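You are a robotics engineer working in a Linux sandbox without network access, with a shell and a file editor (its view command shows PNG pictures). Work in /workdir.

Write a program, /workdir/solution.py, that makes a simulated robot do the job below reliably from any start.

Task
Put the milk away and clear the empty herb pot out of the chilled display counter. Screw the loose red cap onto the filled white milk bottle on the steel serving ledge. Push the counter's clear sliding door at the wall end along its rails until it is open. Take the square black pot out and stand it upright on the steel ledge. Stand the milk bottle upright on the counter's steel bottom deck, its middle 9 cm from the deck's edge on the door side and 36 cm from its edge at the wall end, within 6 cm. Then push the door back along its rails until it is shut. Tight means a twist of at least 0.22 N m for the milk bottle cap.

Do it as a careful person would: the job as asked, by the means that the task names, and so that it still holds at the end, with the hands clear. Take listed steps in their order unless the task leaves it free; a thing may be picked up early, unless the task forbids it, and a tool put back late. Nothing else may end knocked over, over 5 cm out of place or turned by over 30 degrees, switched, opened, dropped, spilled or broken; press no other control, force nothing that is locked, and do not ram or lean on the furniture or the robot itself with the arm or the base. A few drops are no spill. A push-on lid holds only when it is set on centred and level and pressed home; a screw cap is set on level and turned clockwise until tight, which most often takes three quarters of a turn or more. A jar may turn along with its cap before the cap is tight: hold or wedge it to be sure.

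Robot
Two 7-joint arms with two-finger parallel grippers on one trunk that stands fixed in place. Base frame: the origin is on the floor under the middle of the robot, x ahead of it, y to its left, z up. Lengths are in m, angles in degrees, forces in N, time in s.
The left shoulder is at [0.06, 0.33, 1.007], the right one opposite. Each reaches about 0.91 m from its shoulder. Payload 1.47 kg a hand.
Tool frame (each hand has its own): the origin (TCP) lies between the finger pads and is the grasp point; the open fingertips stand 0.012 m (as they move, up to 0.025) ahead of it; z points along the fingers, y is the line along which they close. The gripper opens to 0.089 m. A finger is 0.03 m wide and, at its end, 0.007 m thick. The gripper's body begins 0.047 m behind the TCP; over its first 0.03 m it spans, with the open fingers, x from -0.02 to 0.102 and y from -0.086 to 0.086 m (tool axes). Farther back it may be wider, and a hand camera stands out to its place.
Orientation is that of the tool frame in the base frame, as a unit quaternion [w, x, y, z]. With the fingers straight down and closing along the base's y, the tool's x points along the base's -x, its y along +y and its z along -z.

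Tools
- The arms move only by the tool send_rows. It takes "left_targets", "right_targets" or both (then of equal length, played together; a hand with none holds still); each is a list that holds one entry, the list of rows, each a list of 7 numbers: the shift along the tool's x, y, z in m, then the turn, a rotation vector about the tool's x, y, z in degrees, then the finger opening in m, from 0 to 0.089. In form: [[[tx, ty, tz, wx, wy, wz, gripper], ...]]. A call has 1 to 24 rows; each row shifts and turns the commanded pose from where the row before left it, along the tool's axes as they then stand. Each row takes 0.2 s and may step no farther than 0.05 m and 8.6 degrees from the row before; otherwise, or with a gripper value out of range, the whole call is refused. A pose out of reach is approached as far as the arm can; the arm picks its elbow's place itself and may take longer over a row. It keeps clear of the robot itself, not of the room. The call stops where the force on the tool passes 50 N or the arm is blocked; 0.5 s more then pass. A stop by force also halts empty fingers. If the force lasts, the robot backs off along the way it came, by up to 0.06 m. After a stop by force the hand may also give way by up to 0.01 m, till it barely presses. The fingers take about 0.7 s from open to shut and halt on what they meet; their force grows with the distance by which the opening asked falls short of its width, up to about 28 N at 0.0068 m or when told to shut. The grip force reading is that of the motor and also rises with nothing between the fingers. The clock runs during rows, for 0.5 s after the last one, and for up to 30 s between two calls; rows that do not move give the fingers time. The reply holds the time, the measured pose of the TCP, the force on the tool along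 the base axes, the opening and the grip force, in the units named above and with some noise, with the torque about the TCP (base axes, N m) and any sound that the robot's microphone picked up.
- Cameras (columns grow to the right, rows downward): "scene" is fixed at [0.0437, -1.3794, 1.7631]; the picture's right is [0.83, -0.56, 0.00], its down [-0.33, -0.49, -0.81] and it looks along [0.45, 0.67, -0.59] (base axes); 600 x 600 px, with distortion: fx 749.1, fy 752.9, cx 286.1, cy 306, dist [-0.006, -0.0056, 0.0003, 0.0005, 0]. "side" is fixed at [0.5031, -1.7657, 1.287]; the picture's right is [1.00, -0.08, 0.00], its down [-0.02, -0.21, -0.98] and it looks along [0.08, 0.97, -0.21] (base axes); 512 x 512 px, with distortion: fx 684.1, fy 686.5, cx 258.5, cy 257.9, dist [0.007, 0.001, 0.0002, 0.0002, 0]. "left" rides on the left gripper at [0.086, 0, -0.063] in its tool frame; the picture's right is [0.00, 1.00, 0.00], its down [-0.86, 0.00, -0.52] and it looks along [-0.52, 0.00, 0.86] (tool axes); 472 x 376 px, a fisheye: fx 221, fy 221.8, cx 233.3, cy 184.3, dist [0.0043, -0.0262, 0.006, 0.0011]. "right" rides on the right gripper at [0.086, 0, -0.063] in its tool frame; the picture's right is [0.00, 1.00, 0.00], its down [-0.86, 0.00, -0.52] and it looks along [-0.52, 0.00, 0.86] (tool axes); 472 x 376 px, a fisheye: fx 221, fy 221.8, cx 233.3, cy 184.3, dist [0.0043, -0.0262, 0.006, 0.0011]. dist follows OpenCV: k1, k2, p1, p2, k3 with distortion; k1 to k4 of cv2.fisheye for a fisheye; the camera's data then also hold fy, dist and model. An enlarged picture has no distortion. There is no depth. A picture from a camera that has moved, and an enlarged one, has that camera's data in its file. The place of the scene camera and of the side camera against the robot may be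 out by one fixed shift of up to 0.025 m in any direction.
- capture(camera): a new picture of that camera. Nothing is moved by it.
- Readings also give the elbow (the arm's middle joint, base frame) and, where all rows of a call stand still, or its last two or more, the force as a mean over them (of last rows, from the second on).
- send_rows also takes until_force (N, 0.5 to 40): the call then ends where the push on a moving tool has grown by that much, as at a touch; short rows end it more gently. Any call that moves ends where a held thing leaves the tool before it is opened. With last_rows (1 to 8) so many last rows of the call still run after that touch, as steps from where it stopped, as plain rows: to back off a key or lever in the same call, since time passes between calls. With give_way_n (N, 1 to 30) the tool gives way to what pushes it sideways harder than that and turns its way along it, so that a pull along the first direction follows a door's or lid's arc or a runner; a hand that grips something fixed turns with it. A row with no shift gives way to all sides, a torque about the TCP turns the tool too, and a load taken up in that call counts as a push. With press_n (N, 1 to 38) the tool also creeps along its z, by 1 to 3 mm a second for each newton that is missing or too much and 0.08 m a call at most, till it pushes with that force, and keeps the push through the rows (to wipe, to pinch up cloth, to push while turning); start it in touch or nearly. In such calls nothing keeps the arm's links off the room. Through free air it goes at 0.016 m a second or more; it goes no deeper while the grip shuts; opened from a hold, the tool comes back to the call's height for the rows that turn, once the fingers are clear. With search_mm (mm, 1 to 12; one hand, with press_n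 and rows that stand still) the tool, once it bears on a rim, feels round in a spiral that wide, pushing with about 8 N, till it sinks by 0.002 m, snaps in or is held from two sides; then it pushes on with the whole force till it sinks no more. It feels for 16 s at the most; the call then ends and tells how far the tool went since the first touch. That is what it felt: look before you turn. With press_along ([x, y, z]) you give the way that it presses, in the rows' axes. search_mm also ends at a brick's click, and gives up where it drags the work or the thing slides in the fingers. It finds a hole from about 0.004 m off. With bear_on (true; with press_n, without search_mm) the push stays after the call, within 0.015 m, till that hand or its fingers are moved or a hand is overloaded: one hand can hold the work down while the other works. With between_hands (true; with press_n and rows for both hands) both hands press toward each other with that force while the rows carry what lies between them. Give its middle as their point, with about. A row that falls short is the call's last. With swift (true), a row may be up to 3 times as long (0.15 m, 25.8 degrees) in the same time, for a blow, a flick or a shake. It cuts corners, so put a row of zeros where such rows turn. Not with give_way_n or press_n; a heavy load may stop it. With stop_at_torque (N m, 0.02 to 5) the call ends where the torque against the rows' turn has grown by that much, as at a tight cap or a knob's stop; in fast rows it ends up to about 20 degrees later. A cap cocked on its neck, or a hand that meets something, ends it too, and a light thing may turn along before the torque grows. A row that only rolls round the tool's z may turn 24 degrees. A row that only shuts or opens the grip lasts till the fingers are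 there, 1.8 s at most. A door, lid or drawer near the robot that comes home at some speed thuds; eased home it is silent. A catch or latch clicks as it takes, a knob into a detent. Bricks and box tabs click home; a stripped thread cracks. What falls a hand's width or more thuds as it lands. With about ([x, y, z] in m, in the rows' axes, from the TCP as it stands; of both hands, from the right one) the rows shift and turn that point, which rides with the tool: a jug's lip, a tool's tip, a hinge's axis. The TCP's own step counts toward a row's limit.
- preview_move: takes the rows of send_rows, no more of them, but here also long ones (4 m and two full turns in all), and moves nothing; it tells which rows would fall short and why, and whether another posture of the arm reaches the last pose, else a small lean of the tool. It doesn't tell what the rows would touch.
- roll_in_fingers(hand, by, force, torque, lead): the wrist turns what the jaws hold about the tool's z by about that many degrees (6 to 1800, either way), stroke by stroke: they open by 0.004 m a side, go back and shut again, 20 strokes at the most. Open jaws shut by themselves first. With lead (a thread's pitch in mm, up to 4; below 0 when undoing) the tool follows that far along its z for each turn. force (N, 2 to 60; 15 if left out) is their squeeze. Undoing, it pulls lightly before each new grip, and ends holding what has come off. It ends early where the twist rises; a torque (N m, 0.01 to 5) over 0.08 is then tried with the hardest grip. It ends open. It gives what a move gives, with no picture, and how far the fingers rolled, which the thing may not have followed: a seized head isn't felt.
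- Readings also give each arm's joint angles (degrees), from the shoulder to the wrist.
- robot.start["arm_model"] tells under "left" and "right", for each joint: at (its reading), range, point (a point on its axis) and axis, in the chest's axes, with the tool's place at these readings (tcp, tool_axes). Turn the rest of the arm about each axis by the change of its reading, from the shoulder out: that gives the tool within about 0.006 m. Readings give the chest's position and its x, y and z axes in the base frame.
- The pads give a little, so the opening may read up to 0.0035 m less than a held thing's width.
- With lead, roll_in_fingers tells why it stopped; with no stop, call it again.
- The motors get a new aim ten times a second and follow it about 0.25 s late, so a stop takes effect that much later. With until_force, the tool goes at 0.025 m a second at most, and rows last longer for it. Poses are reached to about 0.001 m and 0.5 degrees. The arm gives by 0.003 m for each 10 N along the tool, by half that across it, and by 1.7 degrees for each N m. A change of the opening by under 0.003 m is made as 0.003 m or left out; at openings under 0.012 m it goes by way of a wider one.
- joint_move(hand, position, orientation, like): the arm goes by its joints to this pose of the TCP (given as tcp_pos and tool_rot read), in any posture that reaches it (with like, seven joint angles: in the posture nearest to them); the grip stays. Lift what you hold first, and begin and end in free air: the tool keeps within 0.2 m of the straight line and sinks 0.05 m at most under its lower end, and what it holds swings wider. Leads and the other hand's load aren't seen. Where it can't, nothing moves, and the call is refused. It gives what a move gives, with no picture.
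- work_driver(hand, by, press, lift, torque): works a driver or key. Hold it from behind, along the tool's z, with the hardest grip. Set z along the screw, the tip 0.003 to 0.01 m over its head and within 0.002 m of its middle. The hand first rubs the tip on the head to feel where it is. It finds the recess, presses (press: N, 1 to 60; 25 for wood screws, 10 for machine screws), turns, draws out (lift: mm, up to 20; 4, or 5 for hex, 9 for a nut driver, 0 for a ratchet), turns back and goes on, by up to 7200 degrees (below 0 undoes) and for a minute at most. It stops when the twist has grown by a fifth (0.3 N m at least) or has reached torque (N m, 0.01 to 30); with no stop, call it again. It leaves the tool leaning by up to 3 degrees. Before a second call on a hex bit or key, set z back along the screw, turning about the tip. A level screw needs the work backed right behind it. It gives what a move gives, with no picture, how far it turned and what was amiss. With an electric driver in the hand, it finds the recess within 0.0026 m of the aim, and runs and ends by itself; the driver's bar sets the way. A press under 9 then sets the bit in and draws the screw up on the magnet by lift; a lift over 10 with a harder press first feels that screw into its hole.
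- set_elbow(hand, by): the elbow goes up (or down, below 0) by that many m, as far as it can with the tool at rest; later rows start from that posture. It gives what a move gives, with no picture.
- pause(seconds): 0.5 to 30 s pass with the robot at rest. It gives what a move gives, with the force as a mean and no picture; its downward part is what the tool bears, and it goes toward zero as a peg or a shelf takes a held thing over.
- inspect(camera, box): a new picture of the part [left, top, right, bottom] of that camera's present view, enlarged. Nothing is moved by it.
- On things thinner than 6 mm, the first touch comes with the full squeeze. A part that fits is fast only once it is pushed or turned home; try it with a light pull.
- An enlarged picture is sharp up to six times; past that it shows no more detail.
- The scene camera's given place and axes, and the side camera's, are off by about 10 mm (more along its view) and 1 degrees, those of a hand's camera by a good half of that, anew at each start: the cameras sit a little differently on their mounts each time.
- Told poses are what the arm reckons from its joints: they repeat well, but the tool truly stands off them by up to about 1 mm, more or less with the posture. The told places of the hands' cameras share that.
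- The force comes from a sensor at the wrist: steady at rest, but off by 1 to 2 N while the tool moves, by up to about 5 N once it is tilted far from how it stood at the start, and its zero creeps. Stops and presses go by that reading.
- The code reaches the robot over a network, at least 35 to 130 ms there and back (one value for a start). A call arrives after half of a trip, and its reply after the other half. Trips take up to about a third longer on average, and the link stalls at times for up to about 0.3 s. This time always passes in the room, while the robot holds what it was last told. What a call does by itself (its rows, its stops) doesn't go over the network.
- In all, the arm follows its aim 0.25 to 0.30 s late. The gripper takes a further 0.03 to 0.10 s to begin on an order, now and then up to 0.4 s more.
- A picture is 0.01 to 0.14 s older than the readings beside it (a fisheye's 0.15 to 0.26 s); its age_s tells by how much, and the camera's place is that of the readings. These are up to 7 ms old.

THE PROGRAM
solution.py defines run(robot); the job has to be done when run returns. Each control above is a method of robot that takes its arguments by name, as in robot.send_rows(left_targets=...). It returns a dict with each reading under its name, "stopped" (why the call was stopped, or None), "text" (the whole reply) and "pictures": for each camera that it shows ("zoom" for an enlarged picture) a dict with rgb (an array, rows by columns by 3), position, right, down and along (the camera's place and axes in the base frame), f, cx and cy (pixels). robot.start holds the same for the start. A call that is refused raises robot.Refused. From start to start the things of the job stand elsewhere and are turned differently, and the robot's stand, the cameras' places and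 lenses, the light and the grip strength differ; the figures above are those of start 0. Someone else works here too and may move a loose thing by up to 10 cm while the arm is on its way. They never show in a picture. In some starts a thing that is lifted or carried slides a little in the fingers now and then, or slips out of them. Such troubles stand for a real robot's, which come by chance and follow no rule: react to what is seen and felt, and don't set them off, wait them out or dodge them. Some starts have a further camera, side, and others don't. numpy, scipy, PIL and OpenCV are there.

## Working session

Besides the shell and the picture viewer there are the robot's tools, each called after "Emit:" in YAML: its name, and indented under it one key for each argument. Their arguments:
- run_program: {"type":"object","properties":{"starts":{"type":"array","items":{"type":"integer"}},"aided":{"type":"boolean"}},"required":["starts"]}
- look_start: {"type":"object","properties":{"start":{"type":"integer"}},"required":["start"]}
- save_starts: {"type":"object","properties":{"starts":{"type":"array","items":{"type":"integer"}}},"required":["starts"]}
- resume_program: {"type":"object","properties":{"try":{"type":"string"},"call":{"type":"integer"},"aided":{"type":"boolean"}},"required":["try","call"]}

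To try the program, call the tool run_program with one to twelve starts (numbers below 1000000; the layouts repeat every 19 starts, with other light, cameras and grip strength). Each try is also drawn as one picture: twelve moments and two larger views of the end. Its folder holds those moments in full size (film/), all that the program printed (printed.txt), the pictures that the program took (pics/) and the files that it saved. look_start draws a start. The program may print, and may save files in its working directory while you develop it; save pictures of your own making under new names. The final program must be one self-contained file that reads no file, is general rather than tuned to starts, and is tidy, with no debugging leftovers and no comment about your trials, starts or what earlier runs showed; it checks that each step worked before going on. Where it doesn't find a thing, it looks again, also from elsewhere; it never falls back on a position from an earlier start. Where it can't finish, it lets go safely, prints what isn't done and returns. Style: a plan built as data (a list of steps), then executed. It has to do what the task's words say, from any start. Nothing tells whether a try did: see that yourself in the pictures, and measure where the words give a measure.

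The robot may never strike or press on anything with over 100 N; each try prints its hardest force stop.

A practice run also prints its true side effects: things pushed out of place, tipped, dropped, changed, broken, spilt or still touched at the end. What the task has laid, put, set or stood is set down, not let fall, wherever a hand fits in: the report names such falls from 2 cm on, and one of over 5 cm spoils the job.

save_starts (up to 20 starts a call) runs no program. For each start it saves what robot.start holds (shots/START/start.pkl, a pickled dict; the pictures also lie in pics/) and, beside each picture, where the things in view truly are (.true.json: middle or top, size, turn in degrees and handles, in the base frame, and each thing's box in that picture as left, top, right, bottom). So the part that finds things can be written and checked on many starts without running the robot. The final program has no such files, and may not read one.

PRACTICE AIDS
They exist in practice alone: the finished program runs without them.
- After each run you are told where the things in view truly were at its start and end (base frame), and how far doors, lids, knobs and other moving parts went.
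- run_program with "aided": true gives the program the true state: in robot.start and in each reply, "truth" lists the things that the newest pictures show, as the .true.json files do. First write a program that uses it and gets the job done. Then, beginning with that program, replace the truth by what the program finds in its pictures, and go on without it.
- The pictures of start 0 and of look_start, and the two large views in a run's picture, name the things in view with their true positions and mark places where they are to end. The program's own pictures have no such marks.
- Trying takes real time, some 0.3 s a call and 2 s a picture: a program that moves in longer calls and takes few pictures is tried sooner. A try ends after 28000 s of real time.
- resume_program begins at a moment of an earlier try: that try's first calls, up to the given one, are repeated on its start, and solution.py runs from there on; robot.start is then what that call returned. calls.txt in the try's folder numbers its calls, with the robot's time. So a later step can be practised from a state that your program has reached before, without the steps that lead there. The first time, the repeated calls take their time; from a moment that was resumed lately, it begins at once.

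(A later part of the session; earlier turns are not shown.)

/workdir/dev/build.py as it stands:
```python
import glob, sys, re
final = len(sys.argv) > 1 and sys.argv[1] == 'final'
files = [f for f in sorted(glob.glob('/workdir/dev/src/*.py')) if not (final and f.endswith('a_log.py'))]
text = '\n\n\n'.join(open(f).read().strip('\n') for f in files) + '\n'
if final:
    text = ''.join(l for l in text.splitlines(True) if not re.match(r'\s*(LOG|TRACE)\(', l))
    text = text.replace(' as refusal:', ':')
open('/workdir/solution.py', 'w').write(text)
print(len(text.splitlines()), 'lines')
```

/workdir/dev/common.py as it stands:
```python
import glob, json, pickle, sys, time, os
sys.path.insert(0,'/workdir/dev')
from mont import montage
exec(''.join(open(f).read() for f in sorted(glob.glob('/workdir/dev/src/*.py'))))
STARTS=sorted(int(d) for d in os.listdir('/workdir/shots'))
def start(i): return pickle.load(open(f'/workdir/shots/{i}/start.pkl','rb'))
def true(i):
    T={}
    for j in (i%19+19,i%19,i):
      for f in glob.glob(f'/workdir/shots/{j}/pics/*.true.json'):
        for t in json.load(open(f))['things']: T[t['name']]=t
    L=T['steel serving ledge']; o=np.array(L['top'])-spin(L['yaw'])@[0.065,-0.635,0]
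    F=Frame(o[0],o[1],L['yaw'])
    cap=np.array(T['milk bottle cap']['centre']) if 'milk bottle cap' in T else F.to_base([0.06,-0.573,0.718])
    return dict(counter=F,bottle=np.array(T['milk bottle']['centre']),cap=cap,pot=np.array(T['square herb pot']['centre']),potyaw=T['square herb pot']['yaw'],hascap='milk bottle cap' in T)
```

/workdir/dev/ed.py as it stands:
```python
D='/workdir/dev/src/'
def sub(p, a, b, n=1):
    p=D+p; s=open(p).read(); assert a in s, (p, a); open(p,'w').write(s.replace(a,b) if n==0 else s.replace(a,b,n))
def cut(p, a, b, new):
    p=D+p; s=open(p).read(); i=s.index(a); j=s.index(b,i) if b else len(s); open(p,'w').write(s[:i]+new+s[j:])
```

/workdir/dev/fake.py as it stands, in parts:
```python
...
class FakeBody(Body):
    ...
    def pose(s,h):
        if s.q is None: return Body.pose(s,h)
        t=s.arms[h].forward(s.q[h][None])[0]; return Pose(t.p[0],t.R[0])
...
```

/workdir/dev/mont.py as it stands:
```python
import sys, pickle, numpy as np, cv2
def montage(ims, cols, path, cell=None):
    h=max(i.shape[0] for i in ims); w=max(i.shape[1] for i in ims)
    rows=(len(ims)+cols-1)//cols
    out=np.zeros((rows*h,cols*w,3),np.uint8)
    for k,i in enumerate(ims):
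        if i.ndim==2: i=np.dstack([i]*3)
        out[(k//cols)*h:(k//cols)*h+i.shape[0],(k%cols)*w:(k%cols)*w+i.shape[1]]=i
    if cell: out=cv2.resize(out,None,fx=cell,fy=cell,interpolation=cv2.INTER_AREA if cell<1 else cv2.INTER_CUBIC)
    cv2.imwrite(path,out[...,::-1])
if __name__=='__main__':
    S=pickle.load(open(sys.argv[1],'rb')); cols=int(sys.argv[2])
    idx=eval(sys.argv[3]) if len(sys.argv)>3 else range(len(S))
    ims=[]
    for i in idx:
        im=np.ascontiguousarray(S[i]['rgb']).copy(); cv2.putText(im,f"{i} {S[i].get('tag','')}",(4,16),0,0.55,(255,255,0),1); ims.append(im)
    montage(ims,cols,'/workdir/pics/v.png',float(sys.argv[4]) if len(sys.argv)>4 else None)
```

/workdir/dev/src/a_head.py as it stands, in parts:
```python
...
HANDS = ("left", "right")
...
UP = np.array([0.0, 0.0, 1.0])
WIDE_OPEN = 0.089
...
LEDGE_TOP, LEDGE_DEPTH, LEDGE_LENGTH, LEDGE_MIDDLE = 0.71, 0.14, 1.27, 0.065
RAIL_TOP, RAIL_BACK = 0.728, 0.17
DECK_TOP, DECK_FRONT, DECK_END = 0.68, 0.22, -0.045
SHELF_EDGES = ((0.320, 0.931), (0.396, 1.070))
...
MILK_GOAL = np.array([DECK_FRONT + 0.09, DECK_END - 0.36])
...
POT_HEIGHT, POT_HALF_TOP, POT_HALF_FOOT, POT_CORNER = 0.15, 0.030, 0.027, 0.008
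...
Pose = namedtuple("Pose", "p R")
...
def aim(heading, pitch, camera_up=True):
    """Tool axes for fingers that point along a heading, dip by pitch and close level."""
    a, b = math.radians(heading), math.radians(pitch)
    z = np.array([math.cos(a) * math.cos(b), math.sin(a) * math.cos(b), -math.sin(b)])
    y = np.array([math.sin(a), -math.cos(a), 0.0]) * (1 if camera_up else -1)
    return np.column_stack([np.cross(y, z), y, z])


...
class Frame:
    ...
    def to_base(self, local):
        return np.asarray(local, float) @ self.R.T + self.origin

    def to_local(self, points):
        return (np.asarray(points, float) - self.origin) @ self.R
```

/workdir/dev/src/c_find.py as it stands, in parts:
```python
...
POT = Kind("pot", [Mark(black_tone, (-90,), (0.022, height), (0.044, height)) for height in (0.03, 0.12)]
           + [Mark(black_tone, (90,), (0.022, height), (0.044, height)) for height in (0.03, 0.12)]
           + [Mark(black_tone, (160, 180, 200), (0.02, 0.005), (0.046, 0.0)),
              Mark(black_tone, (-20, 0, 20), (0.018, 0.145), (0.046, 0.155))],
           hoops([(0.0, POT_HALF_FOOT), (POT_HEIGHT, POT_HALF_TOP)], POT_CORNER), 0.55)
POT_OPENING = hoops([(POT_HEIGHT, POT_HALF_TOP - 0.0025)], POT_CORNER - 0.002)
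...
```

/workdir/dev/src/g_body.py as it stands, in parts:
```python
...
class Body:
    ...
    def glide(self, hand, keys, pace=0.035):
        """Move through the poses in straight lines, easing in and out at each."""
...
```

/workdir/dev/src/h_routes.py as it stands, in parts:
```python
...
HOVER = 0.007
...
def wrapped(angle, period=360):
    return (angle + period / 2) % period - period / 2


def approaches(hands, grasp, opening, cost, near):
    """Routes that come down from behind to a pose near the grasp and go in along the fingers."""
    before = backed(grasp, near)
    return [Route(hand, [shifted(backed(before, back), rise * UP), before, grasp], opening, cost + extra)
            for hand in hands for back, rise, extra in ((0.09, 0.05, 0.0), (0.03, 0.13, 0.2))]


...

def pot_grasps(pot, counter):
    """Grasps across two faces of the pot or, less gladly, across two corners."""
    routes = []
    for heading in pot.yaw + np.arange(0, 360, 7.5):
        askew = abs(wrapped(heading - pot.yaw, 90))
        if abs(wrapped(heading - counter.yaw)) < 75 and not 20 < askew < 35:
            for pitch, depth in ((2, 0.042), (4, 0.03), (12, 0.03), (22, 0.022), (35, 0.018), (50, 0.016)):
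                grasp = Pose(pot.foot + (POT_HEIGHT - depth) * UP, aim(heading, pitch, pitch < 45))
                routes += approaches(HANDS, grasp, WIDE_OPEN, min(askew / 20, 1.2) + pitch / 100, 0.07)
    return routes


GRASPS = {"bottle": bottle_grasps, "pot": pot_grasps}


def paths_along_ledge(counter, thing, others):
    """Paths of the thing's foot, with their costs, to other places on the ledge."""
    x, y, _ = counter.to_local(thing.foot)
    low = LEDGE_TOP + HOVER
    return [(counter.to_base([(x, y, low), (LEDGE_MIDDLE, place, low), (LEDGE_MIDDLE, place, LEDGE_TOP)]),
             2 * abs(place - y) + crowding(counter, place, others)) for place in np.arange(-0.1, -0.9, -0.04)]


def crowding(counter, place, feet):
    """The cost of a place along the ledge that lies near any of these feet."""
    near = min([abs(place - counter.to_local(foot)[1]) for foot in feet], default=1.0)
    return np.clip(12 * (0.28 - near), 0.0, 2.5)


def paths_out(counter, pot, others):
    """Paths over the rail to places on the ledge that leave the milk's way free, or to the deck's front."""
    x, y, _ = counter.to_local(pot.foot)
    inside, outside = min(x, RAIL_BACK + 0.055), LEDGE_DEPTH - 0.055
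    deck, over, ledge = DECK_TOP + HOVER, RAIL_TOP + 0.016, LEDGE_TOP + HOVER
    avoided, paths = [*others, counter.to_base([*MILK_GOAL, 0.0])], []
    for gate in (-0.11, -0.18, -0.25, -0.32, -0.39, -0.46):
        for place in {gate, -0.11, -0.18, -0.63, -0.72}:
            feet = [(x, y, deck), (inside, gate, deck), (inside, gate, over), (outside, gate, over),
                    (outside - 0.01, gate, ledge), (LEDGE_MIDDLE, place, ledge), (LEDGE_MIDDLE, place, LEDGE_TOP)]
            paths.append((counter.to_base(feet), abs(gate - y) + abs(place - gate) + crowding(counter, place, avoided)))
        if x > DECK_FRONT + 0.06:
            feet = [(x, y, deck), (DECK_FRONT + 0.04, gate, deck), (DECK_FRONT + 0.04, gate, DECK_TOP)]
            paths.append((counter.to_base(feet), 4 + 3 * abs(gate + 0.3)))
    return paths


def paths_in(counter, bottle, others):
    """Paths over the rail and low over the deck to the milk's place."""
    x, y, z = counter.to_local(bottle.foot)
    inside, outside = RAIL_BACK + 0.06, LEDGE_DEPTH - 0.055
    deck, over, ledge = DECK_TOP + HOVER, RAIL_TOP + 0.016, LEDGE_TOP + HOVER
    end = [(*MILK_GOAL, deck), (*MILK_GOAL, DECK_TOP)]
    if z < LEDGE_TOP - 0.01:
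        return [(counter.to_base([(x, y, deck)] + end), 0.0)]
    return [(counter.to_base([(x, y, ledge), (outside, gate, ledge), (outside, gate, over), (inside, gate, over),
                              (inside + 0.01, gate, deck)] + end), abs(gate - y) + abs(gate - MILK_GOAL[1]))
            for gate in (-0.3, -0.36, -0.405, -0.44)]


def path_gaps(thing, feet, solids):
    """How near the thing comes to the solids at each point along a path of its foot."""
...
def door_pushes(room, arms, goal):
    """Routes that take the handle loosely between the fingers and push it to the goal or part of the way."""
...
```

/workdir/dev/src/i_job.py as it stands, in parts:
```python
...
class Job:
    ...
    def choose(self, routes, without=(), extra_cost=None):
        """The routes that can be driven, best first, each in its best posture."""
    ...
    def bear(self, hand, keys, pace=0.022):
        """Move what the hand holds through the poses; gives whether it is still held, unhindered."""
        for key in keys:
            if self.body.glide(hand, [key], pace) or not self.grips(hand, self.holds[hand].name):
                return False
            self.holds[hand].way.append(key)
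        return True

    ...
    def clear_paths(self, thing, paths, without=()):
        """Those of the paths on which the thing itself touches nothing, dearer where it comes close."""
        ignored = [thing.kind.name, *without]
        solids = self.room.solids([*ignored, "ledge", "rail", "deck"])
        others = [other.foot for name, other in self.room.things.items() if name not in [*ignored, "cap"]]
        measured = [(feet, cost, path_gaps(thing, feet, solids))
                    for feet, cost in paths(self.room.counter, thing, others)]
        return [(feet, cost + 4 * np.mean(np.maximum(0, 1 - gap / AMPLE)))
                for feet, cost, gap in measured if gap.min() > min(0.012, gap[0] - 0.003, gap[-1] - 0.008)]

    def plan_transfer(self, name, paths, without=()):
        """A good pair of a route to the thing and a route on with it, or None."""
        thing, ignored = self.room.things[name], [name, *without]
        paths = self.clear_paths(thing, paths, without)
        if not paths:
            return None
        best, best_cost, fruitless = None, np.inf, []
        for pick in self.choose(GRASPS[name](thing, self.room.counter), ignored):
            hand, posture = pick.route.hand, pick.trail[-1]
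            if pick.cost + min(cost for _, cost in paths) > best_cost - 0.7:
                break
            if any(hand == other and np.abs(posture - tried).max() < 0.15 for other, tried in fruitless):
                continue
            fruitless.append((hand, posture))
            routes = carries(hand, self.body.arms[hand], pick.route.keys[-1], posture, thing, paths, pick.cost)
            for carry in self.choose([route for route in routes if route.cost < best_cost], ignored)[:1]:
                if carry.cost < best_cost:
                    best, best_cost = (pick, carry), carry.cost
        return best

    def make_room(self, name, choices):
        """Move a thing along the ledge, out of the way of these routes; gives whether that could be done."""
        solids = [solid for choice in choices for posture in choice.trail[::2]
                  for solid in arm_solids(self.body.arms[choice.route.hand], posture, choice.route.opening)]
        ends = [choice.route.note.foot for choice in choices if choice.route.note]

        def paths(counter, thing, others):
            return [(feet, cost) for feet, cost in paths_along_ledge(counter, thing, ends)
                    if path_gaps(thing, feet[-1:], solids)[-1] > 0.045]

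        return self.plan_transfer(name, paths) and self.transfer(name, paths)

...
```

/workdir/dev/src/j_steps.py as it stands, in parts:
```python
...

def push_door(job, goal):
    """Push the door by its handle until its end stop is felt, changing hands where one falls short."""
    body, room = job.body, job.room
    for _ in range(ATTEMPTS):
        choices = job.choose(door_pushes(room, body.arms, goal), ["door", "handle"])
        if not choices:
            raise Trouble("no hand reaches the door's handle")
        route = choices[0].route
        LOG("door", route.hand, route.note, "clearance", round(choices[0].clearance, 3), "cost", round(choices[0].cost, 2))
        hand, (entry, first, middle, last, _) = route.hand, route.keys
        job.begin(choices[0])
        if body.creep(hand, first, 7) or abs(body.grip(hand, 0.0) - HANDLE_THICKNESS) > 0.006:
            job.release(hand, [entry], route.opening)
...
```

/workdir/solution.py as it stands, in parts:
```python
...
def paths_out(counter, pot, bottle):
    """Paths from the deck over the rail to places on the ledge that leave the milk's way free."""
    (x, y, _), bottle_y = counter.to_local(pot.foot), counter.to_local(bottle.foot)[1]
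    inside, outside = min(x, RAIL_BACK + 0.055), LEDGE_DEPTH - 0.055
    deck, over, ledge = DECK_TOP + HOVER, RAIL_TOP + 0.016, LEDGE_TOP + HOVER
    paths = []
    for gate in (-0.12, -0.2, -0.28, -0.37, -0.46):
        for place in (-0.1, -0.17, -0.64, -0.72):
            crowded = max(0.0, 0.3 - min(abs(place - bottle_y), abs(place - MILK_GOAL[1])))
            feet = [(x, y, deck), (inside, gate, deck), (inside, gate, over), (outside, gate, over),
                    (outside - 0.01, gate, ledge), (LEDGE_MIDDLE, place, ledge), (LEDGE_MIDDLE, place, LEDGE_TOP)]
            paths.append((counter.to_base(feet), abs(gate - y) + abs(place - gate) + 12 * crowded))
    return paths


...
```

```bash
cd /workdir/dev; cat > /tmp/e.py <<'EOF'
import sys; sys.path.insert(0,'/workdir/dev')
from ed import *
cut('h_routes.py','def pot_grasps(','GRASPS = ','''def pot_grasps(pot, counter):
    """Grasps across two faces of the pot or, less gladly, across two corners."""
    routes = []
    for heading in pot.yaw + np.arange(0, 360, 7.5):
        askew, sideways = abs(wrapped(heading - pot.yaw, 90)), abs(wrapped(heading - counter.yaw))
        for pitch, depth in ((2, 0.042), (3, 0.036), (4, 0.03), (12, 0.03), (22, 0.022), (35, 0.018),
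                             (50, 0.016), (70, 0.02), (90, 0.024)):
            if (askew < 1 if pitch > 60 else sideways < 95 and not 20 < askew < 35):
                grasp = Pose(pot.foot + (POT_HEIGHT - depth) * UP, aim(heading, pitch, pitch < 45))
                routes += approaches(HANDS, grasp, WIDE_OPEN, min(askew / 20, 1.2) + min(pitch, 50) / 100, 0.07)
    return routes


''')
sub('h_routes.py','''            feet = [(x, y, deck), (inside, gate, deck), (inside, gate, over), (outside, gate, over),
                    (outside - 0.01, gate, ledge), (LEDGE_MIDDLE, place, ledge), (LEDGE_MIDDLE, place, LEDGE_TOP)]
''','''            feet = [(x, y, deck), (clear, y + share * (gate - y), deck), (inside, gate, deck + 0.022),
                    (inside, gate, over), (outside, gate, over), (outside - 0.01, gate, ledge),
                    (LEDGE_MIDDLE, place, ledge), (LEDGE_MIDDLE, place, LEDGE_TOP)]
''')
sub('h_routes.py','''    inside, outside = min(x, RAIL_BACK + 0.055), LEDGE_DEPTH - 0.055
    deck, over, ledge = DECK_TOP + HOVER, RAIL_TOP + 0.016, LEDGE_TOP + HOVER
    avoided''','''    clear, inside, outside = min(x, SHELF_EDGES[0][0] + 0.02), min(x, RAIL_BACK + 0.055), LEDGE_DEPTH - 0.055
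    share = (x - clear) / max(x - inside, 0.01)
    deck, over, ledge = DECK_TOP + HOVER, RAIL_TOP + 0.016, LEDGE_TOP + HOVER
    avoided''')
sub('h_routes.py','''feet = [(x, y, deck), (DECK_FRONT + 0.04, gate, deck), (DECK_FRONT + 0.04, gate, DECK_TOP)]''','''feet = [(x, y, deck), (DECK_FRONT + 0.05, gate, deck), (DECK_FRONT + 0.05, gate, DECK_TOP)]''')
sub('i_job.py','''        best, best_cost, fruitless = None, np.inf, []
''','''        best, best_cost = None, np.inf
''')
sub('i_job.py','''            if any(hand == other and np.abs(posture - tried).max() < 0.15 for other, tried in fruitless):
                continue
            fruitless.append((hand, posture))
''','')
sub('j_steps.py','''job.choose(door_pushes(room, body.arms, goal), ["door", "handle"])''','''job.choose(door_pushes(room, body.arms, goal), ["door", "handle"], stretch)''')
sub('j_steps.py','''def push_door(job, goal):''','''def stretch(choice):
    """The cost of a route on which the elbow comes near to straight."""
    return max(0.0, 55 - math.degrees(choice.trail[:, 3].min())) / 5


def push_door(job, goal):''')
sub('i_job.py','''        for key in keys:
            if self.body.glide(hand, [key], pace)''','''        for key in keys:
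            if self.body.glide(hand, [key], pace)''')
EOF
python /tmp/e.py; cat > brief.sh <<'EOF'
grep -v "NOT SEEN\|pick cap\|pick bottle left h.*-[78]0" | sed 's/ clearance / c/; s/ heading / h/; s/ cost / $/; s/\[[-0-9, ]*\]$//; s/unseen .* \([0-9]*s\)/\1/; s/\(\.[0-9][0-9]\)[0-9]\{6,\}/\1/g' | awk '/^[0-9]/{print ""; print; next}{gsub(/^ +/,""); printf "%s| ", $0}' | cut -c1-700
EOF
(OMP_NUM_THREADS=1 python fake.py 0,7,8,9 0 v > /tmp/f1.txt 2>&1 &  OMP_NUM_THREADS=1 python fake.py 13,16,2 0 v > /tmp/f2.txt 2>&1; wait); cat /tmp/f1.txt /tmp/f2.txt | sh brief.sh
```

```text
0 ok cap[ 0.06 -0.57] bottle[ 0.07 -0.37] pot[ 0.36 -0.28] yaw -33 sh [-0.43  0.01] end bottle[ 0.31 -0.41] pot[ 0.06 -0.11] hops 59 short 0 18s
door left 0.27 c0.046 $3.3| door right 0.54 c0.024 $0.86| pick pot left h-40 dip 2 c0.034 $1.18 | carry pot to [ 0.065 -0.11   0.71 ] c0.03 $1.41 | pick bottle right h-30 dip 10 c0.074 $0.4 | carry bottle to [ 0.31  -0.405  0.68 ] c0.035 $0.57 | door right 0.27 c0.023 $4.04| door left 0.0 c0.051 $0.47| 
7 ok cap[ 0.06 -0.57] bottle[ 0.08 -0.43] pot[ 0.26 -0.07] yaw -32 sh [-0.48  0.06] end bottle[ 0.31 -0.41] pot[ 0.06 -0.11] hops 66 short 0 15s
door left 0.27 c0.052 $3.27| door right 0.54 c0.024 $0.87| pick pot left h58 dip 35 c0.063 $0.85 | carry pot to [ 0.065 -0.11   0.71 ] c0.035 $1.13 | pick bottle right h-40 dip 10 c0.113 $0.39 | carry bottle to [ 0.31  -0.405  0.68 ] c0.035 $0.61 | door right 0.27 c0.021 $4.02| door left 0.0 c0.051 $0.51| 
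8 ok cap[ 0.06 -0.57] bottle[ 0.08 -0.42] pot[ 0.38 -0.3 ] yaw 39 sh [-0.43  0.01] end bottle[ 0.31 -0.41] pot[ 0.06 -0.11] hops 58 short 0 14s
door left 0.27 c0.052 $3.32| door right 0.54 c0.024 $0.86| pick pot left h-44 dip 2 c0.03 $1.2 | carry pot to [ 0.065 -0.11   0.71 ] c0.019 $1.63 | pick bottle right h-30 dip 10 c0.113 $0.39 | carry bottle to [ 0.31  -0.405  0.68 ] c0.035 $0.55 | door right 0.27 c0.023 $4.05| door left 0.0 c0.051 $0.47| 
9 ok cap[ 0.06 -0.57] bottle[ 0.08 -0.35] pot[ 0.28 -0.47] yaw 21 sh [-0.43 -0.04] end bottle[ 0.31 -0.41] pot[ 0.06 -0.1 ] hops 64 short 0 35s
door left 0.54 c0.026 $1.15| make room 4.12 0.68| pick bottle right h70 dip 10 c0.113 $0.38 | carry bottle to [ 0.065 -0.86   0.71 ] c0.035 $3.43 | pick pot left h-69 dip 2 c0.036 $0.52 | carry pot to [ 0.065 -0.63   0.71 ] c0.035 $1.01 | make room None 1.78| pick pot left h-95 dip 4 c0.078 $0.05 | carry pot to [ 0.065 -0.1    0.71 ] c0.035 $1.77 | pick bottle right h-80 dip 10 c0.081 $0.39 | carry bottle to [ 0.31  -0.405  0.68 ] c0.035 $1.4 | door left 0.0 c0.027 $1.16| 
13 ok cap[ 0.06 -0.57] bottle[ 0.06 -0.48] pot[ 0.42 -0.33] yaw -3 sh [-0.21 -0.08] end bottle[ 0.31 -0.4 ] pot[ 0.06 -0.72] hops 70 short 0 27s
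make room [] 0.27| pick bottle right h-30 dip 10 c0.055 $0.17 | carry bottle to [ 0.065 -0.38   0.71 ] c0.035 $0.71 | pick bottle right h50 dip 10 c0.057 $0.43 | door left 0.54 c0.024 $1.61| make room None 3.38| pick bottle right h50 dip 10 c0.113 $0.42 | carry bottle to [ 0.065 -0.18   0.71 ] c0.035 $0.4 | pick pot left h-3 dip 2 c0.03 $0.99 | carry pot to [ 0.065 -0.72   0.71 ] c0.019 $2.43 | pick bottle left h70 dip 10 c0.113 $0.35 | carry bottle to [ 0.31  -0.405  0.68 ] c0.035 $1.39 | door left 0.0 c0.023 $1.48| 
16 ok cap[ 0.06 -0.57] bottle[ 0.07 -0.36] pot[ 0.35 -0.08] yaw -39 sh [-0.43  0.01] end bottle[ 0.31 -0.4 ] pot[ 0.06 -0.11] hops 61 short 0 20s
door left 0.27 c0.045 $3.3| door right 0.54 c0.024 $0.86| make room None 1.52| pick bottle right h-30 dip 10 c0.071 $0.16 | carry bottle to [ 0.065 -0.5    0.71 ] c0.035 $0.65 | pick pot left h43 dip 2 c0.029 $1.09 | carry pot to [ 0.065 -0.11   0.71 ] c0.028 $0.45 | pick bottle left h0 dip 10 c0.033 $0.08 | carry bottle to [ 0.31  -0.405  0.68 ] c0.033 $0.68 | door right 0.27 c0.023 $4.12| door left 0.0 c0.051 $0.47| 
2 ok cap[ 0.06 -0.57] bottle[ 0.04 -0.4 ] pot[ 0.27 -0.38] yaw 16 sh [-0.43  0.01] end bottle[ 0.31 -0.41] pot[ 0.06 -0.11] hops 63 short 0 15s
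door left 0.27 c0.052 $3.32| door right 0.54 c0.024 $0.86| pick pot left h-66 dip 4 c0.041 $0.9 | carry pot to [ 0.065 -0.11   0.71 ] c0.033 $0.68 | pick bottle right h-30 dip 10 c0.084 $0.39 | carry bottle to [ 0.31  -0.405  0.68 ] c0.035 $0.55 | door right 0.27 c0.023 $4.05| door left 0.0 c0.051 $0.47| 
```

```bash
cd /workdir/dev; cat > /tmp/e.py <<'EOF'
import sys; sys.path.insert(0,'/workdir/dev')
from ed import *
cut('h_routes.py','def paths_along_ledge(','def paths_out(','''def crowding(places):
    """The cost of a pot on the ledge near the milk's way, given where the things are to stand."""
    if "pot" not in places or places["pot"][0] > RAIL_BACK:
        return 0.0
    low, high = sorted([places["bottle"][1] if "bottle" in places else -0.55, MILK_GOAL[1]])
    gap = max(low - places["pot"][1], places["pot"][1] - high)
    return np.clip(12 * (0.28 - gap), 0.0, 3.0)


def paths_along_ledge(counter, name, places):
    """Paths of a thing's foot, with their costs, to other places on the ledge."""
    (x, y, _), low = places[name], LEDGE_TOP + HOVER
    return [(counter.to_base([(x, y, low), (LEDGE_MIDDLE, place, low), (LEDGE_MIDDLE, place, LEDGE_TOP)]),
             2 * abs(place - y) + crowding({**places, name: (LEDGE_MIDDLE, place)}))
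            for place in np.arange(-0.1, -0.9, -0.04)]


''')
sub('h_routes.py','def paths_out(counter, pot, others):','def paths_out(counter, name, places):')
sub('h_routes.py','    x, y, _ = counter.to_local(pot.foot)\n','    x, y, _ = places[name]\n')
sub('h_routes.py','    avoided, paths = [*others, counter.to_base([*MILK_GOAL, 0.0])], []\n','    paths = []\n')
sub('h_routes.py','''            paths.append((counter.to_base(feet), abs(gate - y) + abs(place - gate) + crowding(counter, place, avoided)))''','''            cost = abs(gate - y) + abs(place - gate) + crowding({**places, name: feet[-1]})
            paths.append((counter.to_base(feet), cost))''')
sub('h_routes.py','def paths_in(counter, bottle, others):','def paths_in(counter, name, places):')
sub('h_routes.py','    x, y, z = counter.to_local(bottle.foot)\n','    x, y, z = places[name]\n')
sub('i_job.py','''        ignored = [thing.kind.name, *without]
        solids = self.room.solids([*ignored, "ledge", "rail", "deck"])
        others = [other.foot for name, other in self.room.things.items() if name not in [*ignored, "cap"]]
        measured = [(feet, cost, path_gaps(thing, feet, solids))
                    for feet, cost in paths(self.room.counter, thing, others)]
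''','''        counter = self.room.counter
        solids = self.room.solids([thing.kind.name, "ledge", "rail", "deck", *without])
        places = {name: counter.to_local(other.foot) for name, other in self.room.things.items() if name not in without}
        measured = [(feet, cost, path_gaps(thing, feet, solids)) for feet, cost in paths(counter, thing.kind.name, places)]
''')
sub('i_job.py','''        ends = [choice.route.note.foot for choice in choices if choice.route.note]

        def paths(counter, thing, others):
            return [(feet, cost) for feet, cost in paths_along_ledge(counter, thing, ends)
                    if path_gaps(thing, feet[-1:], solids)[-1] > 0.045]
''','''        carried = choices[-1].route.note

        def paths(counter, name, places):
            if carried and carried.kind is POT:
                places = {**places, "pot": counter.to_local(carried.foot)}
            return [(feet, cost) for feet, cost in paths_along_ledge(counter, name, places)
                    if path_gaps(self.room.things[name], feet[-1:], solids)[-1] > 0.045]
''')
EOF
python /tmp/e.py; (OMP_NUM_THREADS=1 python fake.py 0 10 v > /tmp/f1.txt 2>&1 &  OMP_NUM_THREADS=1 python fake.py 10 19 v > /tmp/f2.txt 2>&1; wait); cat /tmp/f1.txt /tmp/f2.txt | grep -v "^ *door" | sh brief.sh | sed 's/ok cap.*end//; s/ 0.065//g; s/ *0.71 //g; s/| pick bottle[^|]*| carry bottle to . 0.31[^$]*/ IN /'; python build.py
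```

```text
0  bottle[ 0.31 -0.41] pot[ 0.06 -0.11] hops 59 short 0 18s
pick pot left h-40 dip 2 c0.034 $1.18 | carry pot to [ -0.11] c0.03 $1.41  IN $0.57 | 
1  bottle[ 0.31 -0.4 ] pot[ 0.06 -0.11] hops 62 short 0 11s
pick pot left h11 dip 12 c0.057 $0.97 | carry pot to [ -0.11] c0.035 $0.5  IN $1.07 | 
2  bottle[ 0.31 -0.41] pot[ 0.06 -0.11] hops 63 short 0 13s
pick pot left h-66 dip 4 c0.041 $0.9 | carry pot to [ -0.11] c0.033 $0.68  IN $0.55 | 
3  bottle[ 0.31 -0.41] pot[ 0.06 -0.11] hops 65 short 0 16s
pick pot left h-47 dip 12 c0.039 $0.59 | carry pot to [ -0.11] c0.035 $0.68  IN $0.58 | 
4  bottle[ 0.31 -0.41] pot[ 0.06 -0.11] hops 48 short 0 25s
make room 4.21 0.90| pick bottle right h-40 dip 10 c0.074 $0.28 | carry bottle to [ -0.62] c0.035 $0.82 | pick pot right h4 dip 22 c0.049 $0.58 | carry pot to [ -0.11] c0.035 $0.45  IN $1.02 | 
5  bottle[ 0.31 -0.4 ] pot[ 0.06 -0.11] hops 44 short 0 17s
pick pot left h-2 dip 12 c0.029 $1.4 | carry pot to [ -0.11] c0.026 $1.06  IN $0.54 | 
6  bottle[ 0.31 -0.41] pot[ 0.06 -0.11] hops 44 short 0 32s
make room 3.77 1.01| pick bottle right h80 dip 10 c0.08 $0.26 | carry bottle to [ -0.58] c0.035 $0.88 | pick pot right h-11 dip 22 c0.056 $0.58 | carry pot to [ -0.11] c0.035 $0.55  IN $0.97 | 
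7  bottle[ 0.31 -0.41] pot[ 0.06 -0.11] hops 66 short 0 18s
pick pot left h58 dip 35 c0.063 $0.85 | carry pot to [ -0.11] c0.035 $1.13  IN $0.61 | 
8  bottle[ 0.31 -0.41] pot[ 0.06 -0.11] hops 58 short 0 18s
pick pot left h-44 dip 2 c0.03 $1.2 | carry pot to [ -0.11] c0.019 $1.63  IN $0.55 | 
9  bottle[ 0.31 -0.41] pot[ 0.06 -0.11] hops 54 short 0 28s
make room 4.12 1.30| carry bottle to [ -0.58] c0.035 $0.46 | pick pot left h-69 dip 3 c0.046 $0.18 | carry pot to [ -0.11] c0.035 $1.01  IN $0.89 | 
10  bottle[ 0.31 -0.41] pot[ 0.06 -0.11] hops 50 short 0 14s
pick pot left h6 dip 12 c0.031 $1.36 | carry pot to [ -0.11] c0.028 $0.76  IN $| 
11  bottle[ 0.31 -0.41] pot[ 0.06 -0.11] hops 44 short 0 15s
make room 8.14 0.69| pick bottle right h-40 dip 10 c0.11 $0.16 | carry bottle to [ -0.54] c0.035 $0.82 | pick pot right h-24 dip 12 c0.053 $0.29 | carry pot to [ -0.11] c0.035 $0.45  IN $0.87 | 
12  bottle[ 0.31 -0.41] pot[ 0.06 -0.11] hops 47 short 0 13s
pick pot left h-18 dip 35 c0.051 $0.45 | carry pot to [ -0.11] c0.035 $0.6  IN $| 
13  bottle[ 0.31 -0.4 ] pot[ 0.06 -0.72] hops 70 short 0 33s
make room [] 0.27| pick bottle right h-30 dip 10 c0.055 $0.17 | carry bottle to [ -0.38] c0.035 $| pick bottle right h50 dip 10 c0.057 $0.43 | make room None 4.70| pick bottle right h50 dip 10 c0.113 $0.42 | carry bottle to [ -0.18] c0.035 $0.4 | pick pot left h-3 dip 2 c0.03 $0.99 | carry pot to [ -0.72] c0.019 $2.43  IN $1.39 | 
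14  bottle[ 0.31 -0.4 ] pot[ 0.06 -0.11] hops 38 short 0 13s
pick pot left h-15 dip 50 c0.056 $0.54 | carry pot to [ -0.11] c0.035 $0.44  IN $0.61 | 
15  bottle[ 0.31 -0.4 ] pot[ 0.06 -0.18] hops 41 short 0 18s
pick pot left h7 dip 4 c0.03 $0.89 | carry pot to [ -0.18] c0.029 $1.92  IN $0.65 | 
16  bottle[ 0.31 -0.4 ] pot[ 0.06 -0.11] hops 61 short 0 22s
make room None 1.52| pick bottle right h-30 dip 10 c0.071 $0.16 | carry bottle to [ -0.5] c0.035 $0.65 | pick pot left h43 dip 2 c0.029 $1.09 | carry pot to [ -0.11] c0.028 $0.45  IN $0.68 | 
17  bottle[ 0.31 -0.41] pot[ 0.06 -0.11] hops 61 short 0 14s
pick pot left h-61 dip 12 c0.065 $0.57 | carry pot to [ -0.11] c0.035 $0.29  IN $0.67 | 
18  bottle[ 0.31 -0.4 ] pot[ 0.06 -0.11] hops 62 short 0 16s
pick pot right h24 dip 22 c0.035 $0.6 | carry pot to [ -0.11] c0.035 $0.14  IN $0.6 | 
1594 lines
```

```bash
cd /workdir/dev; cat > src/a_log.py <<'EOF'
import builtins as _b, re as _re
TRUTH = {}
TOFILE = True
_NAMES = {"cap": "milk bottle cap", "bottle": "milk bottle", "pot": "square herb pot"}
def _out(*a):
    if TOFILE:
        with open("log.txt", "a") as f: _b.print(*a, file=f)
def print(*a, **k):
    _out(*a)
    if not str(a[0] if a else "").startswith("Done:"): _b.print(*a, **k)
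def LOG(*a):
    if a: _out("   #", *a)
def TRACE(body, control, arguments, reply):
    for t in reply.get("truth", []) or []:
        old = TRUTH.get(t["name"])
        if old and t["name"] in _NAMES.values() and np.linalg.norm(np.subtract(old["centre"], t["centre"])) > 0.008:
            LOG("TRUE", t["name"], old["centre"], "->", t["centre"], "t", reply["time"])
        TRUTH[t["name"]] = t
    if control in ("capture", "inspect"): return
    hand = arguments.get("hand") or ("left" if "left_targets" in arguments else "right")
    opts = " ".join("%s=%s" % (k[:7], np.round(v, 2)) for k, v in arguments.items() if not k.endswith("targets") and k not in ("hand", "position", "orientation", "like"))
    n = len(arguments[hand + "_targets"][0]) if hand + "_targets" in arguments else 0
    q = np.array(reply[hand + "_joint angles"])
    more = " off-like %d" % np.abs(q - arguments["like"]).max() if "like" in arguments else ""
    odd = " | ".join(l for l in reply["text"].split("\n") if not l.startswith(("left", "right", "chest", "time")))
    odd = _re.sub(r"; the commanded pose[^|]*", "", odd).replace("the force on the tool changed by as much as was asked", "TOUCH").replace("the torque grew by the amount asked", "TORQUE").replace("stopped in ", "")
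    line = "     %.1f %s %s n%d %s p%s F%s T%s w%.4f q%s%s %s" % (reply["time"], hand[0], control[:5], n, opts, reply[hand + "_tcp_pos"], reply[hand + "_ft_force"], reply[hand + "_ft_torque"], reply[hand + "_width"], q.round().astype(int).tolist(), more, odd[:260])
    _out(line.replace(", ", " "))
def CHECK(thing):
    t = TRUTH.get(_NAMES[thing.kind.name])
    return "" if t is None else "err %s" % np.round((thing.foot - t["centre"])[:2] * 1000, 1)
def KEEP(view, guess, thing, share):
    import pickle
    t = TRUTH.get(_NAMES[thing.kind.name])
    if t is not None:
        d = dict(view.__dict__); d["rgb"] = cv2.imencode(".png", d["rgb"])[1]; d["told"] = tuple(d["told"])
        kind = [k for k in ("CAP", "OPEN_BOTTLE", "CAPPED_BOTTLE", "POT") if globals()[k] is thing.kind][0]
        with open("sights.pkl", "ab") as f: pickle.dump(dict(view=d, kind=kind, guess=(guess.foot, guess.yaw), found=(thing.foot, thing.yaw), share=share, true=t), f)
    return ()
EOF
cat >> common.py <<'EOF'
TOFILE=False
import builtins; print=builtins.print
EOF
sed -i 's/POT_CORNER), 0.55)/POT_CORNER), 0.42)/' src/c_find.py; python build.py
```

```text
1604 lines
```

Emit:
run_program:
  starts: [1,2,7,8,13,16]
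  aided: true

```text
start 1: the program ran to its end; ended at 133 s after 92 calls; force stops 0; side effects: none; picture: runs/009_start1/film.png
truly, at the start (base frame, m): milk bottle middle [0.628, -0.067, 0.825], turned -71.0 degrees; wall end sliding door middle [0.824, 0.051, 0.964], slid to 0.0 (shut 0.0, open 0.54); square herb pot middle [0.871, 0.176, 0.755], turned 11.0 degrees; steel serving ledge top [0.605, -0.263, 0.71], turned 0.0 degrees; display counter deck top [0.98, -0.263, 0.68], turned 0.0 degrees
truly, at the end (base frame, m): milk bottle middle [0.626, -0.069, 0.825], turned -72.0 degrees; wall end sliding door middle [0.824, 0.051, 0.964], slid to 0.0 (shut 0.0, open 0.54); square herb pot middle [0.871, 0.176, 0.755], turned 11.0 degrees; steel serving ledge top [0.605, -0.263, 0.71], turned 0.0 degrees; display counter deck top [0.98, -0.263, 0.68], turned 0.0 degrees; milk bottle cap middle [0.626, -0.069, 0.935], turned 90.0 degrees; small flatbread sandwich middle [1.003, 0.073, 0.954]; empty steel tray middle [1.075, -0.065, 1.088], turned -3.0 degrees
truly, parts that move: wall end sliding door slides from 0 (shut) to 540 (open) mm: 0 at the start, 0 to 0 on the way, 0 at the end; aisle end sliding door slides from 0 (shut) to 540 (open) mm: 0 at the start, 0 to 0 on the way, 0 at the end
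Stopped: the cap does not come down tight.
Not done: screw the cap onto the milk bottle; push the door open; stand the herb pot on the ledge; stand the milk on the deck; push the door shut; take the hands clear

start 2: the program ran to its end; ended at 141 s after 90 calls; force stops 0; side effects: none; picture: runs/009_start2/film.png
truly, at the start (base frame, m): milk bottle middle [0.533, -0.072, 0.825], turned -45.0 degrees; wall end sliding door middle [0.774, 0.001, 0.964], slid to 0.0 (shut 0.0, open 0.54); square herb pot middle [0.761, -0.06, 0.755], turned -164.0 degrees; steel serving ledge top [0.555, -0.312, 0.71], turned 0.0 degrees; display counter deck top [0.93, -0.312, 0.68], turned 0.0 degrees; milk bottle cap middle [0.55, -0.25, 0.718], turned 0.0 degrees
truly, at the end (base frame, m): milk bottle middle [0.533, -0.072, 0.825], turned -44.0 degrees; wall end sliding door middle [0.774, 0.001, 0.964], slid to 0.0 (shut 0.0, open 0.54); square herb pot middle [0.761, -0.06, 0.755], turned -164.0 degrees; steel serving ledge top [0.555, -0.312, 0.71], turned 0.0 degrees; display counter deck top [0.93, -0.312, 0.68], turned 0.0 degrees; milk bottle cap middle [0.533, -0.072, 0.935], turned 90.0 degrees; small flatbread sandwich middle [0.953, 0.023, 0.954]
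truly, parts that move: wall end sliding door slides from 0 (shut) to 540 (open) mm: 0 at the start, 0 to 0 on the way, 0 at the end; aisle end sliding door slides from 0 (shut) to 540 (open) mm: 0 at the start, 0 to 0 on the way, 0 at the end
Stopped: the cap does not come down tight.
Not done: screw the cap onto the milk bottle; push the door open; stand the herb pot on the ledge; stand the milk on the deck; push the door shut; take the hands clear

start 7: the program ran to its end; ended at 178 s after 114 calls; force stops 0; side effects: none; picture: runs/009_start7/film.png
truly, at the start (base frame, m): milk bottle middle [0.623, -0.154, 0.825], turned -58.0 degrees; wall end sliding door middle [0.824, -0.049, 0.964], slid to 0.0 (shut 0.0, open 0.54); square herb pot middle [0.803, 0.204, 0.755], turned 148.0 degrees; steel serving ledge top [0.605, -0.363, 0.71], turned 0.0 degrees; milk bottle cap middle [0.6, -0.3, 0.718], turned 0.0 degrees
truly, at the end (base frame, m): milk bottle middle [0.624, -0.156, 0.825], turned -59.0 degrees; wall end sliding door middle [0.824, -0.049, 0.964], slid to 0.0 (shut 0.0, open 0.54); square herb pot middle [0.803, 0.204, 0.755], turned 148.0 degrees; steel serving ledge top [0.605, -0.363, 0.71], turned 0.0 degrees; display counter deck top [0.98, -0.363, 0.68], turned 0.0 degrees; milk bottle cap middle [0.624, -0.156, 0.935], turned 95.0 degrees; small flatbread sandwich middle [1.003, -0.027, 0.954]
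truly, parts that move: wall end sliding door slides from 0 (shut) to 540 (open) mm: 0 at the start, 0 to 0 on the way, 0 at the end; aisle end sliding door slides from 0 (shut) to 540 (open) mm: 0 at the start, 0 to 0 on the way, 0 at the end
Stopped: the cap does not come down tight.
Not done: screw the cap onto the milk bottle; push the door open; stand the herb pot on the ledge; stand the milk on the deck; push the door shut; take the hands clear

start 8: the program ran to its end; ended at 343 s after 237 calls; force stops 0; side effects: black pot tipped; picture: runs/009_start8/film.png
truly, at the start (base frame, m): milk bottle middle [0.575, -0.098, 0.825], turned 110.0 degrees; wall end sliding door middle [0.774, 0.001, 0.964], slid to 0.0 (shut 0.0, open 0.54); square herb pot middle [0.869, 0.021, 0.755], turned -141.0 degrees; steel serving ledge top [0.555, -0.312, 0.71], turned 0.0 degrees; display counter deck top [0.93, -0.312, 0.68], turned 0.0 degrees; milk bottle cap middle [0.55, -0.25, 0.718], turned 0.0 degrees
truly, at the end (base frame, m): milk bottle middle [0.574, -0.098, 0.825], turned 109.0 degrees; wall end sliding door middle [0.774, -0.538, 0.964], slid to 0.5395 (shut 0.0, open 0.54); square herb pot middle [0.749, 0.116, 0.712], turned -79.0 degrees; steel serving ledge top [0.555, -0.312, 0.71], turned 0.0 degrees; display counter deck top [0.93, -0.312, 0.68], turned 0.0 degrees; milk bottle cap middle [0.574, -0.098, 0.935], turned 90.0 degrees
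truly, parts that move: wall end sliding door slides from 0 (shut) to 540 (open) mm: 0 at the start, 0 to 539.5 on the way, 539.5 at the end; aisle end sliding door slides from 0 (shut) to 540 (open) mm: 0 at the start, 0 to 0 on the way, 0 at the end; swing stopper turns from 0 (shut) to 125 (open) degrees: 116.4 at the start, 116.4 to 116.4 on the way, 116.4 at the end; swing stopper turns from 0 (shut) to 125 (open) degrees: 116.4 at the start, 116.4 to 116.4 on the way, 116.4 at the end; swing stopper turns from 0 (shut) to 125 (open) degrees: 115.4 at the start, 115.4 to 115.4 on the way, 115.4 at the end; swing stopper turns from 0 (shut) to 125 (open) degrees: 120.4 at the start, 120.4 to 120.4 on the way, 120.4 at the end
Stopped: the pot is not to be seen standing anywhere.
Not done: stand the herb pot on the ledge; stand the milk on the deck; push the door shut; take the hands clear

start 13: the program ran to its end; ended at 131 s after 123 calls; force stops 0; side effects: none; picture: runs/009_start13/film.png
truly, at the start (base frame, m): milk bottle middle [0.538, 0.238, 0.825], turned -157.0 degrees; wall end sliding door middle [0.582, 0.513, 0.964], slid to 0.0 (shut 0.0, open 0.54); square herb pot middle [0.685, 0.597, 0.755], turned -48.0 degrees; steel serving ledge top [0.649, 0.136, 0.71], turned 45.0 degrees; display counter deck top [0.914, 0.401, 0.68], turned 45.0 degrees; small flatbread sandwich middle [0.693, 0.654, 0.954]; steel sandwich tray middle [0.674, 0.776, 0.947], turned 48.0 degrees
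truly, at the end (base frame, m): milk bottle middle [0.538, 0.238, 0.825], turned -157.0 degrees; wall end sliding door middle [0.582, 0.513, 0.964], slid to 0.0 (shut 0.0, open 0.54); square herb pot middle [0.685, 0.597, 0.755], turned -48.0 degrees; steel serving ledge top [0.649, 0.136, 0.71], turned 45.0 degrees; display counter deck top [0.914, 0.401, 0.68], turned 45.0 degrees; milk bottle cap middle [0.601, 0.177, 0.718], turned 45.0 degrees
truly, parts that move: wall end sliding door slides from 0 (shut) to 540 (open) mm: 0 at the start, 0 to 0 on the way, 0 at the end; aisle end sliding door slides from 0 (shut) to 540 (open) mm: 0 at the start, 0 to 0 on the way, 0 at the end
Stopped: the bottle cannot be gripped.
Not done: screw the cap onto the milk bottle; push the door open; stand the herb pot on the ledge; stand the milk on the deck; push the door shut; take the hands clear

start 16: the program ran to its end; ended at 119 s after 114 calls; force stops 0; side effects: milk/cap tipped; picture: runs/009_start16/film.png
truly, at the start (base frame, m): milk bottle middle [0.556, -0.04, 0.825], turned -110.0 degrees; wall end sliding door middle [0.774, 0.001, 0.964], slid to 0.0 (shut 0.0, open 0.54); square herb pot middle [0.843, 0.247, 0.755], turned 141.0 degrees; steel serving ledge top [0.555, -0.312, 0.71], turned 0.0 degrees; display counter deck top [0.93, -0.312, 0.68], turned 0.0 degrees
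truly, at the end (base frame, m): milk bottle middle [0.556, -0.04, 0.825], turned -110.0 degrees; wall end sliding door middle [0.774, 0.001, 0.964], slid to -0.0 (shut 0.0, open 0.54); square herb pot middle [0.843, 0.247, 0.755], turned 141.0 degrees; steel serving ledge top [0.555, -0.312, 0.71], turned 0.0 degrees; display counter deck top [0.93, -0.312, 0.68], turned 0.0 degrees; milk bottle cap middle [0.613, -0.203, 0.732], turned -20.0 degrees
truly, parts that move: wall end sliding door slides from 0 (shut) to 540 (open) mm: 0 at the start, 0 to 0 on the way, -0 at the end; aisle end sliding door slides from 0 (shut) to 540 (open) mm: 0 at the start, 0 to 0 on the way, -0 at the end
Stopped: the cap is not to be seen standing anywhere.
Not done: screw the cap onto the milk bottle; push the door open; stand the herb pot on the ledge; stand the milk on the deck; push the door shut; take the hands clear
```

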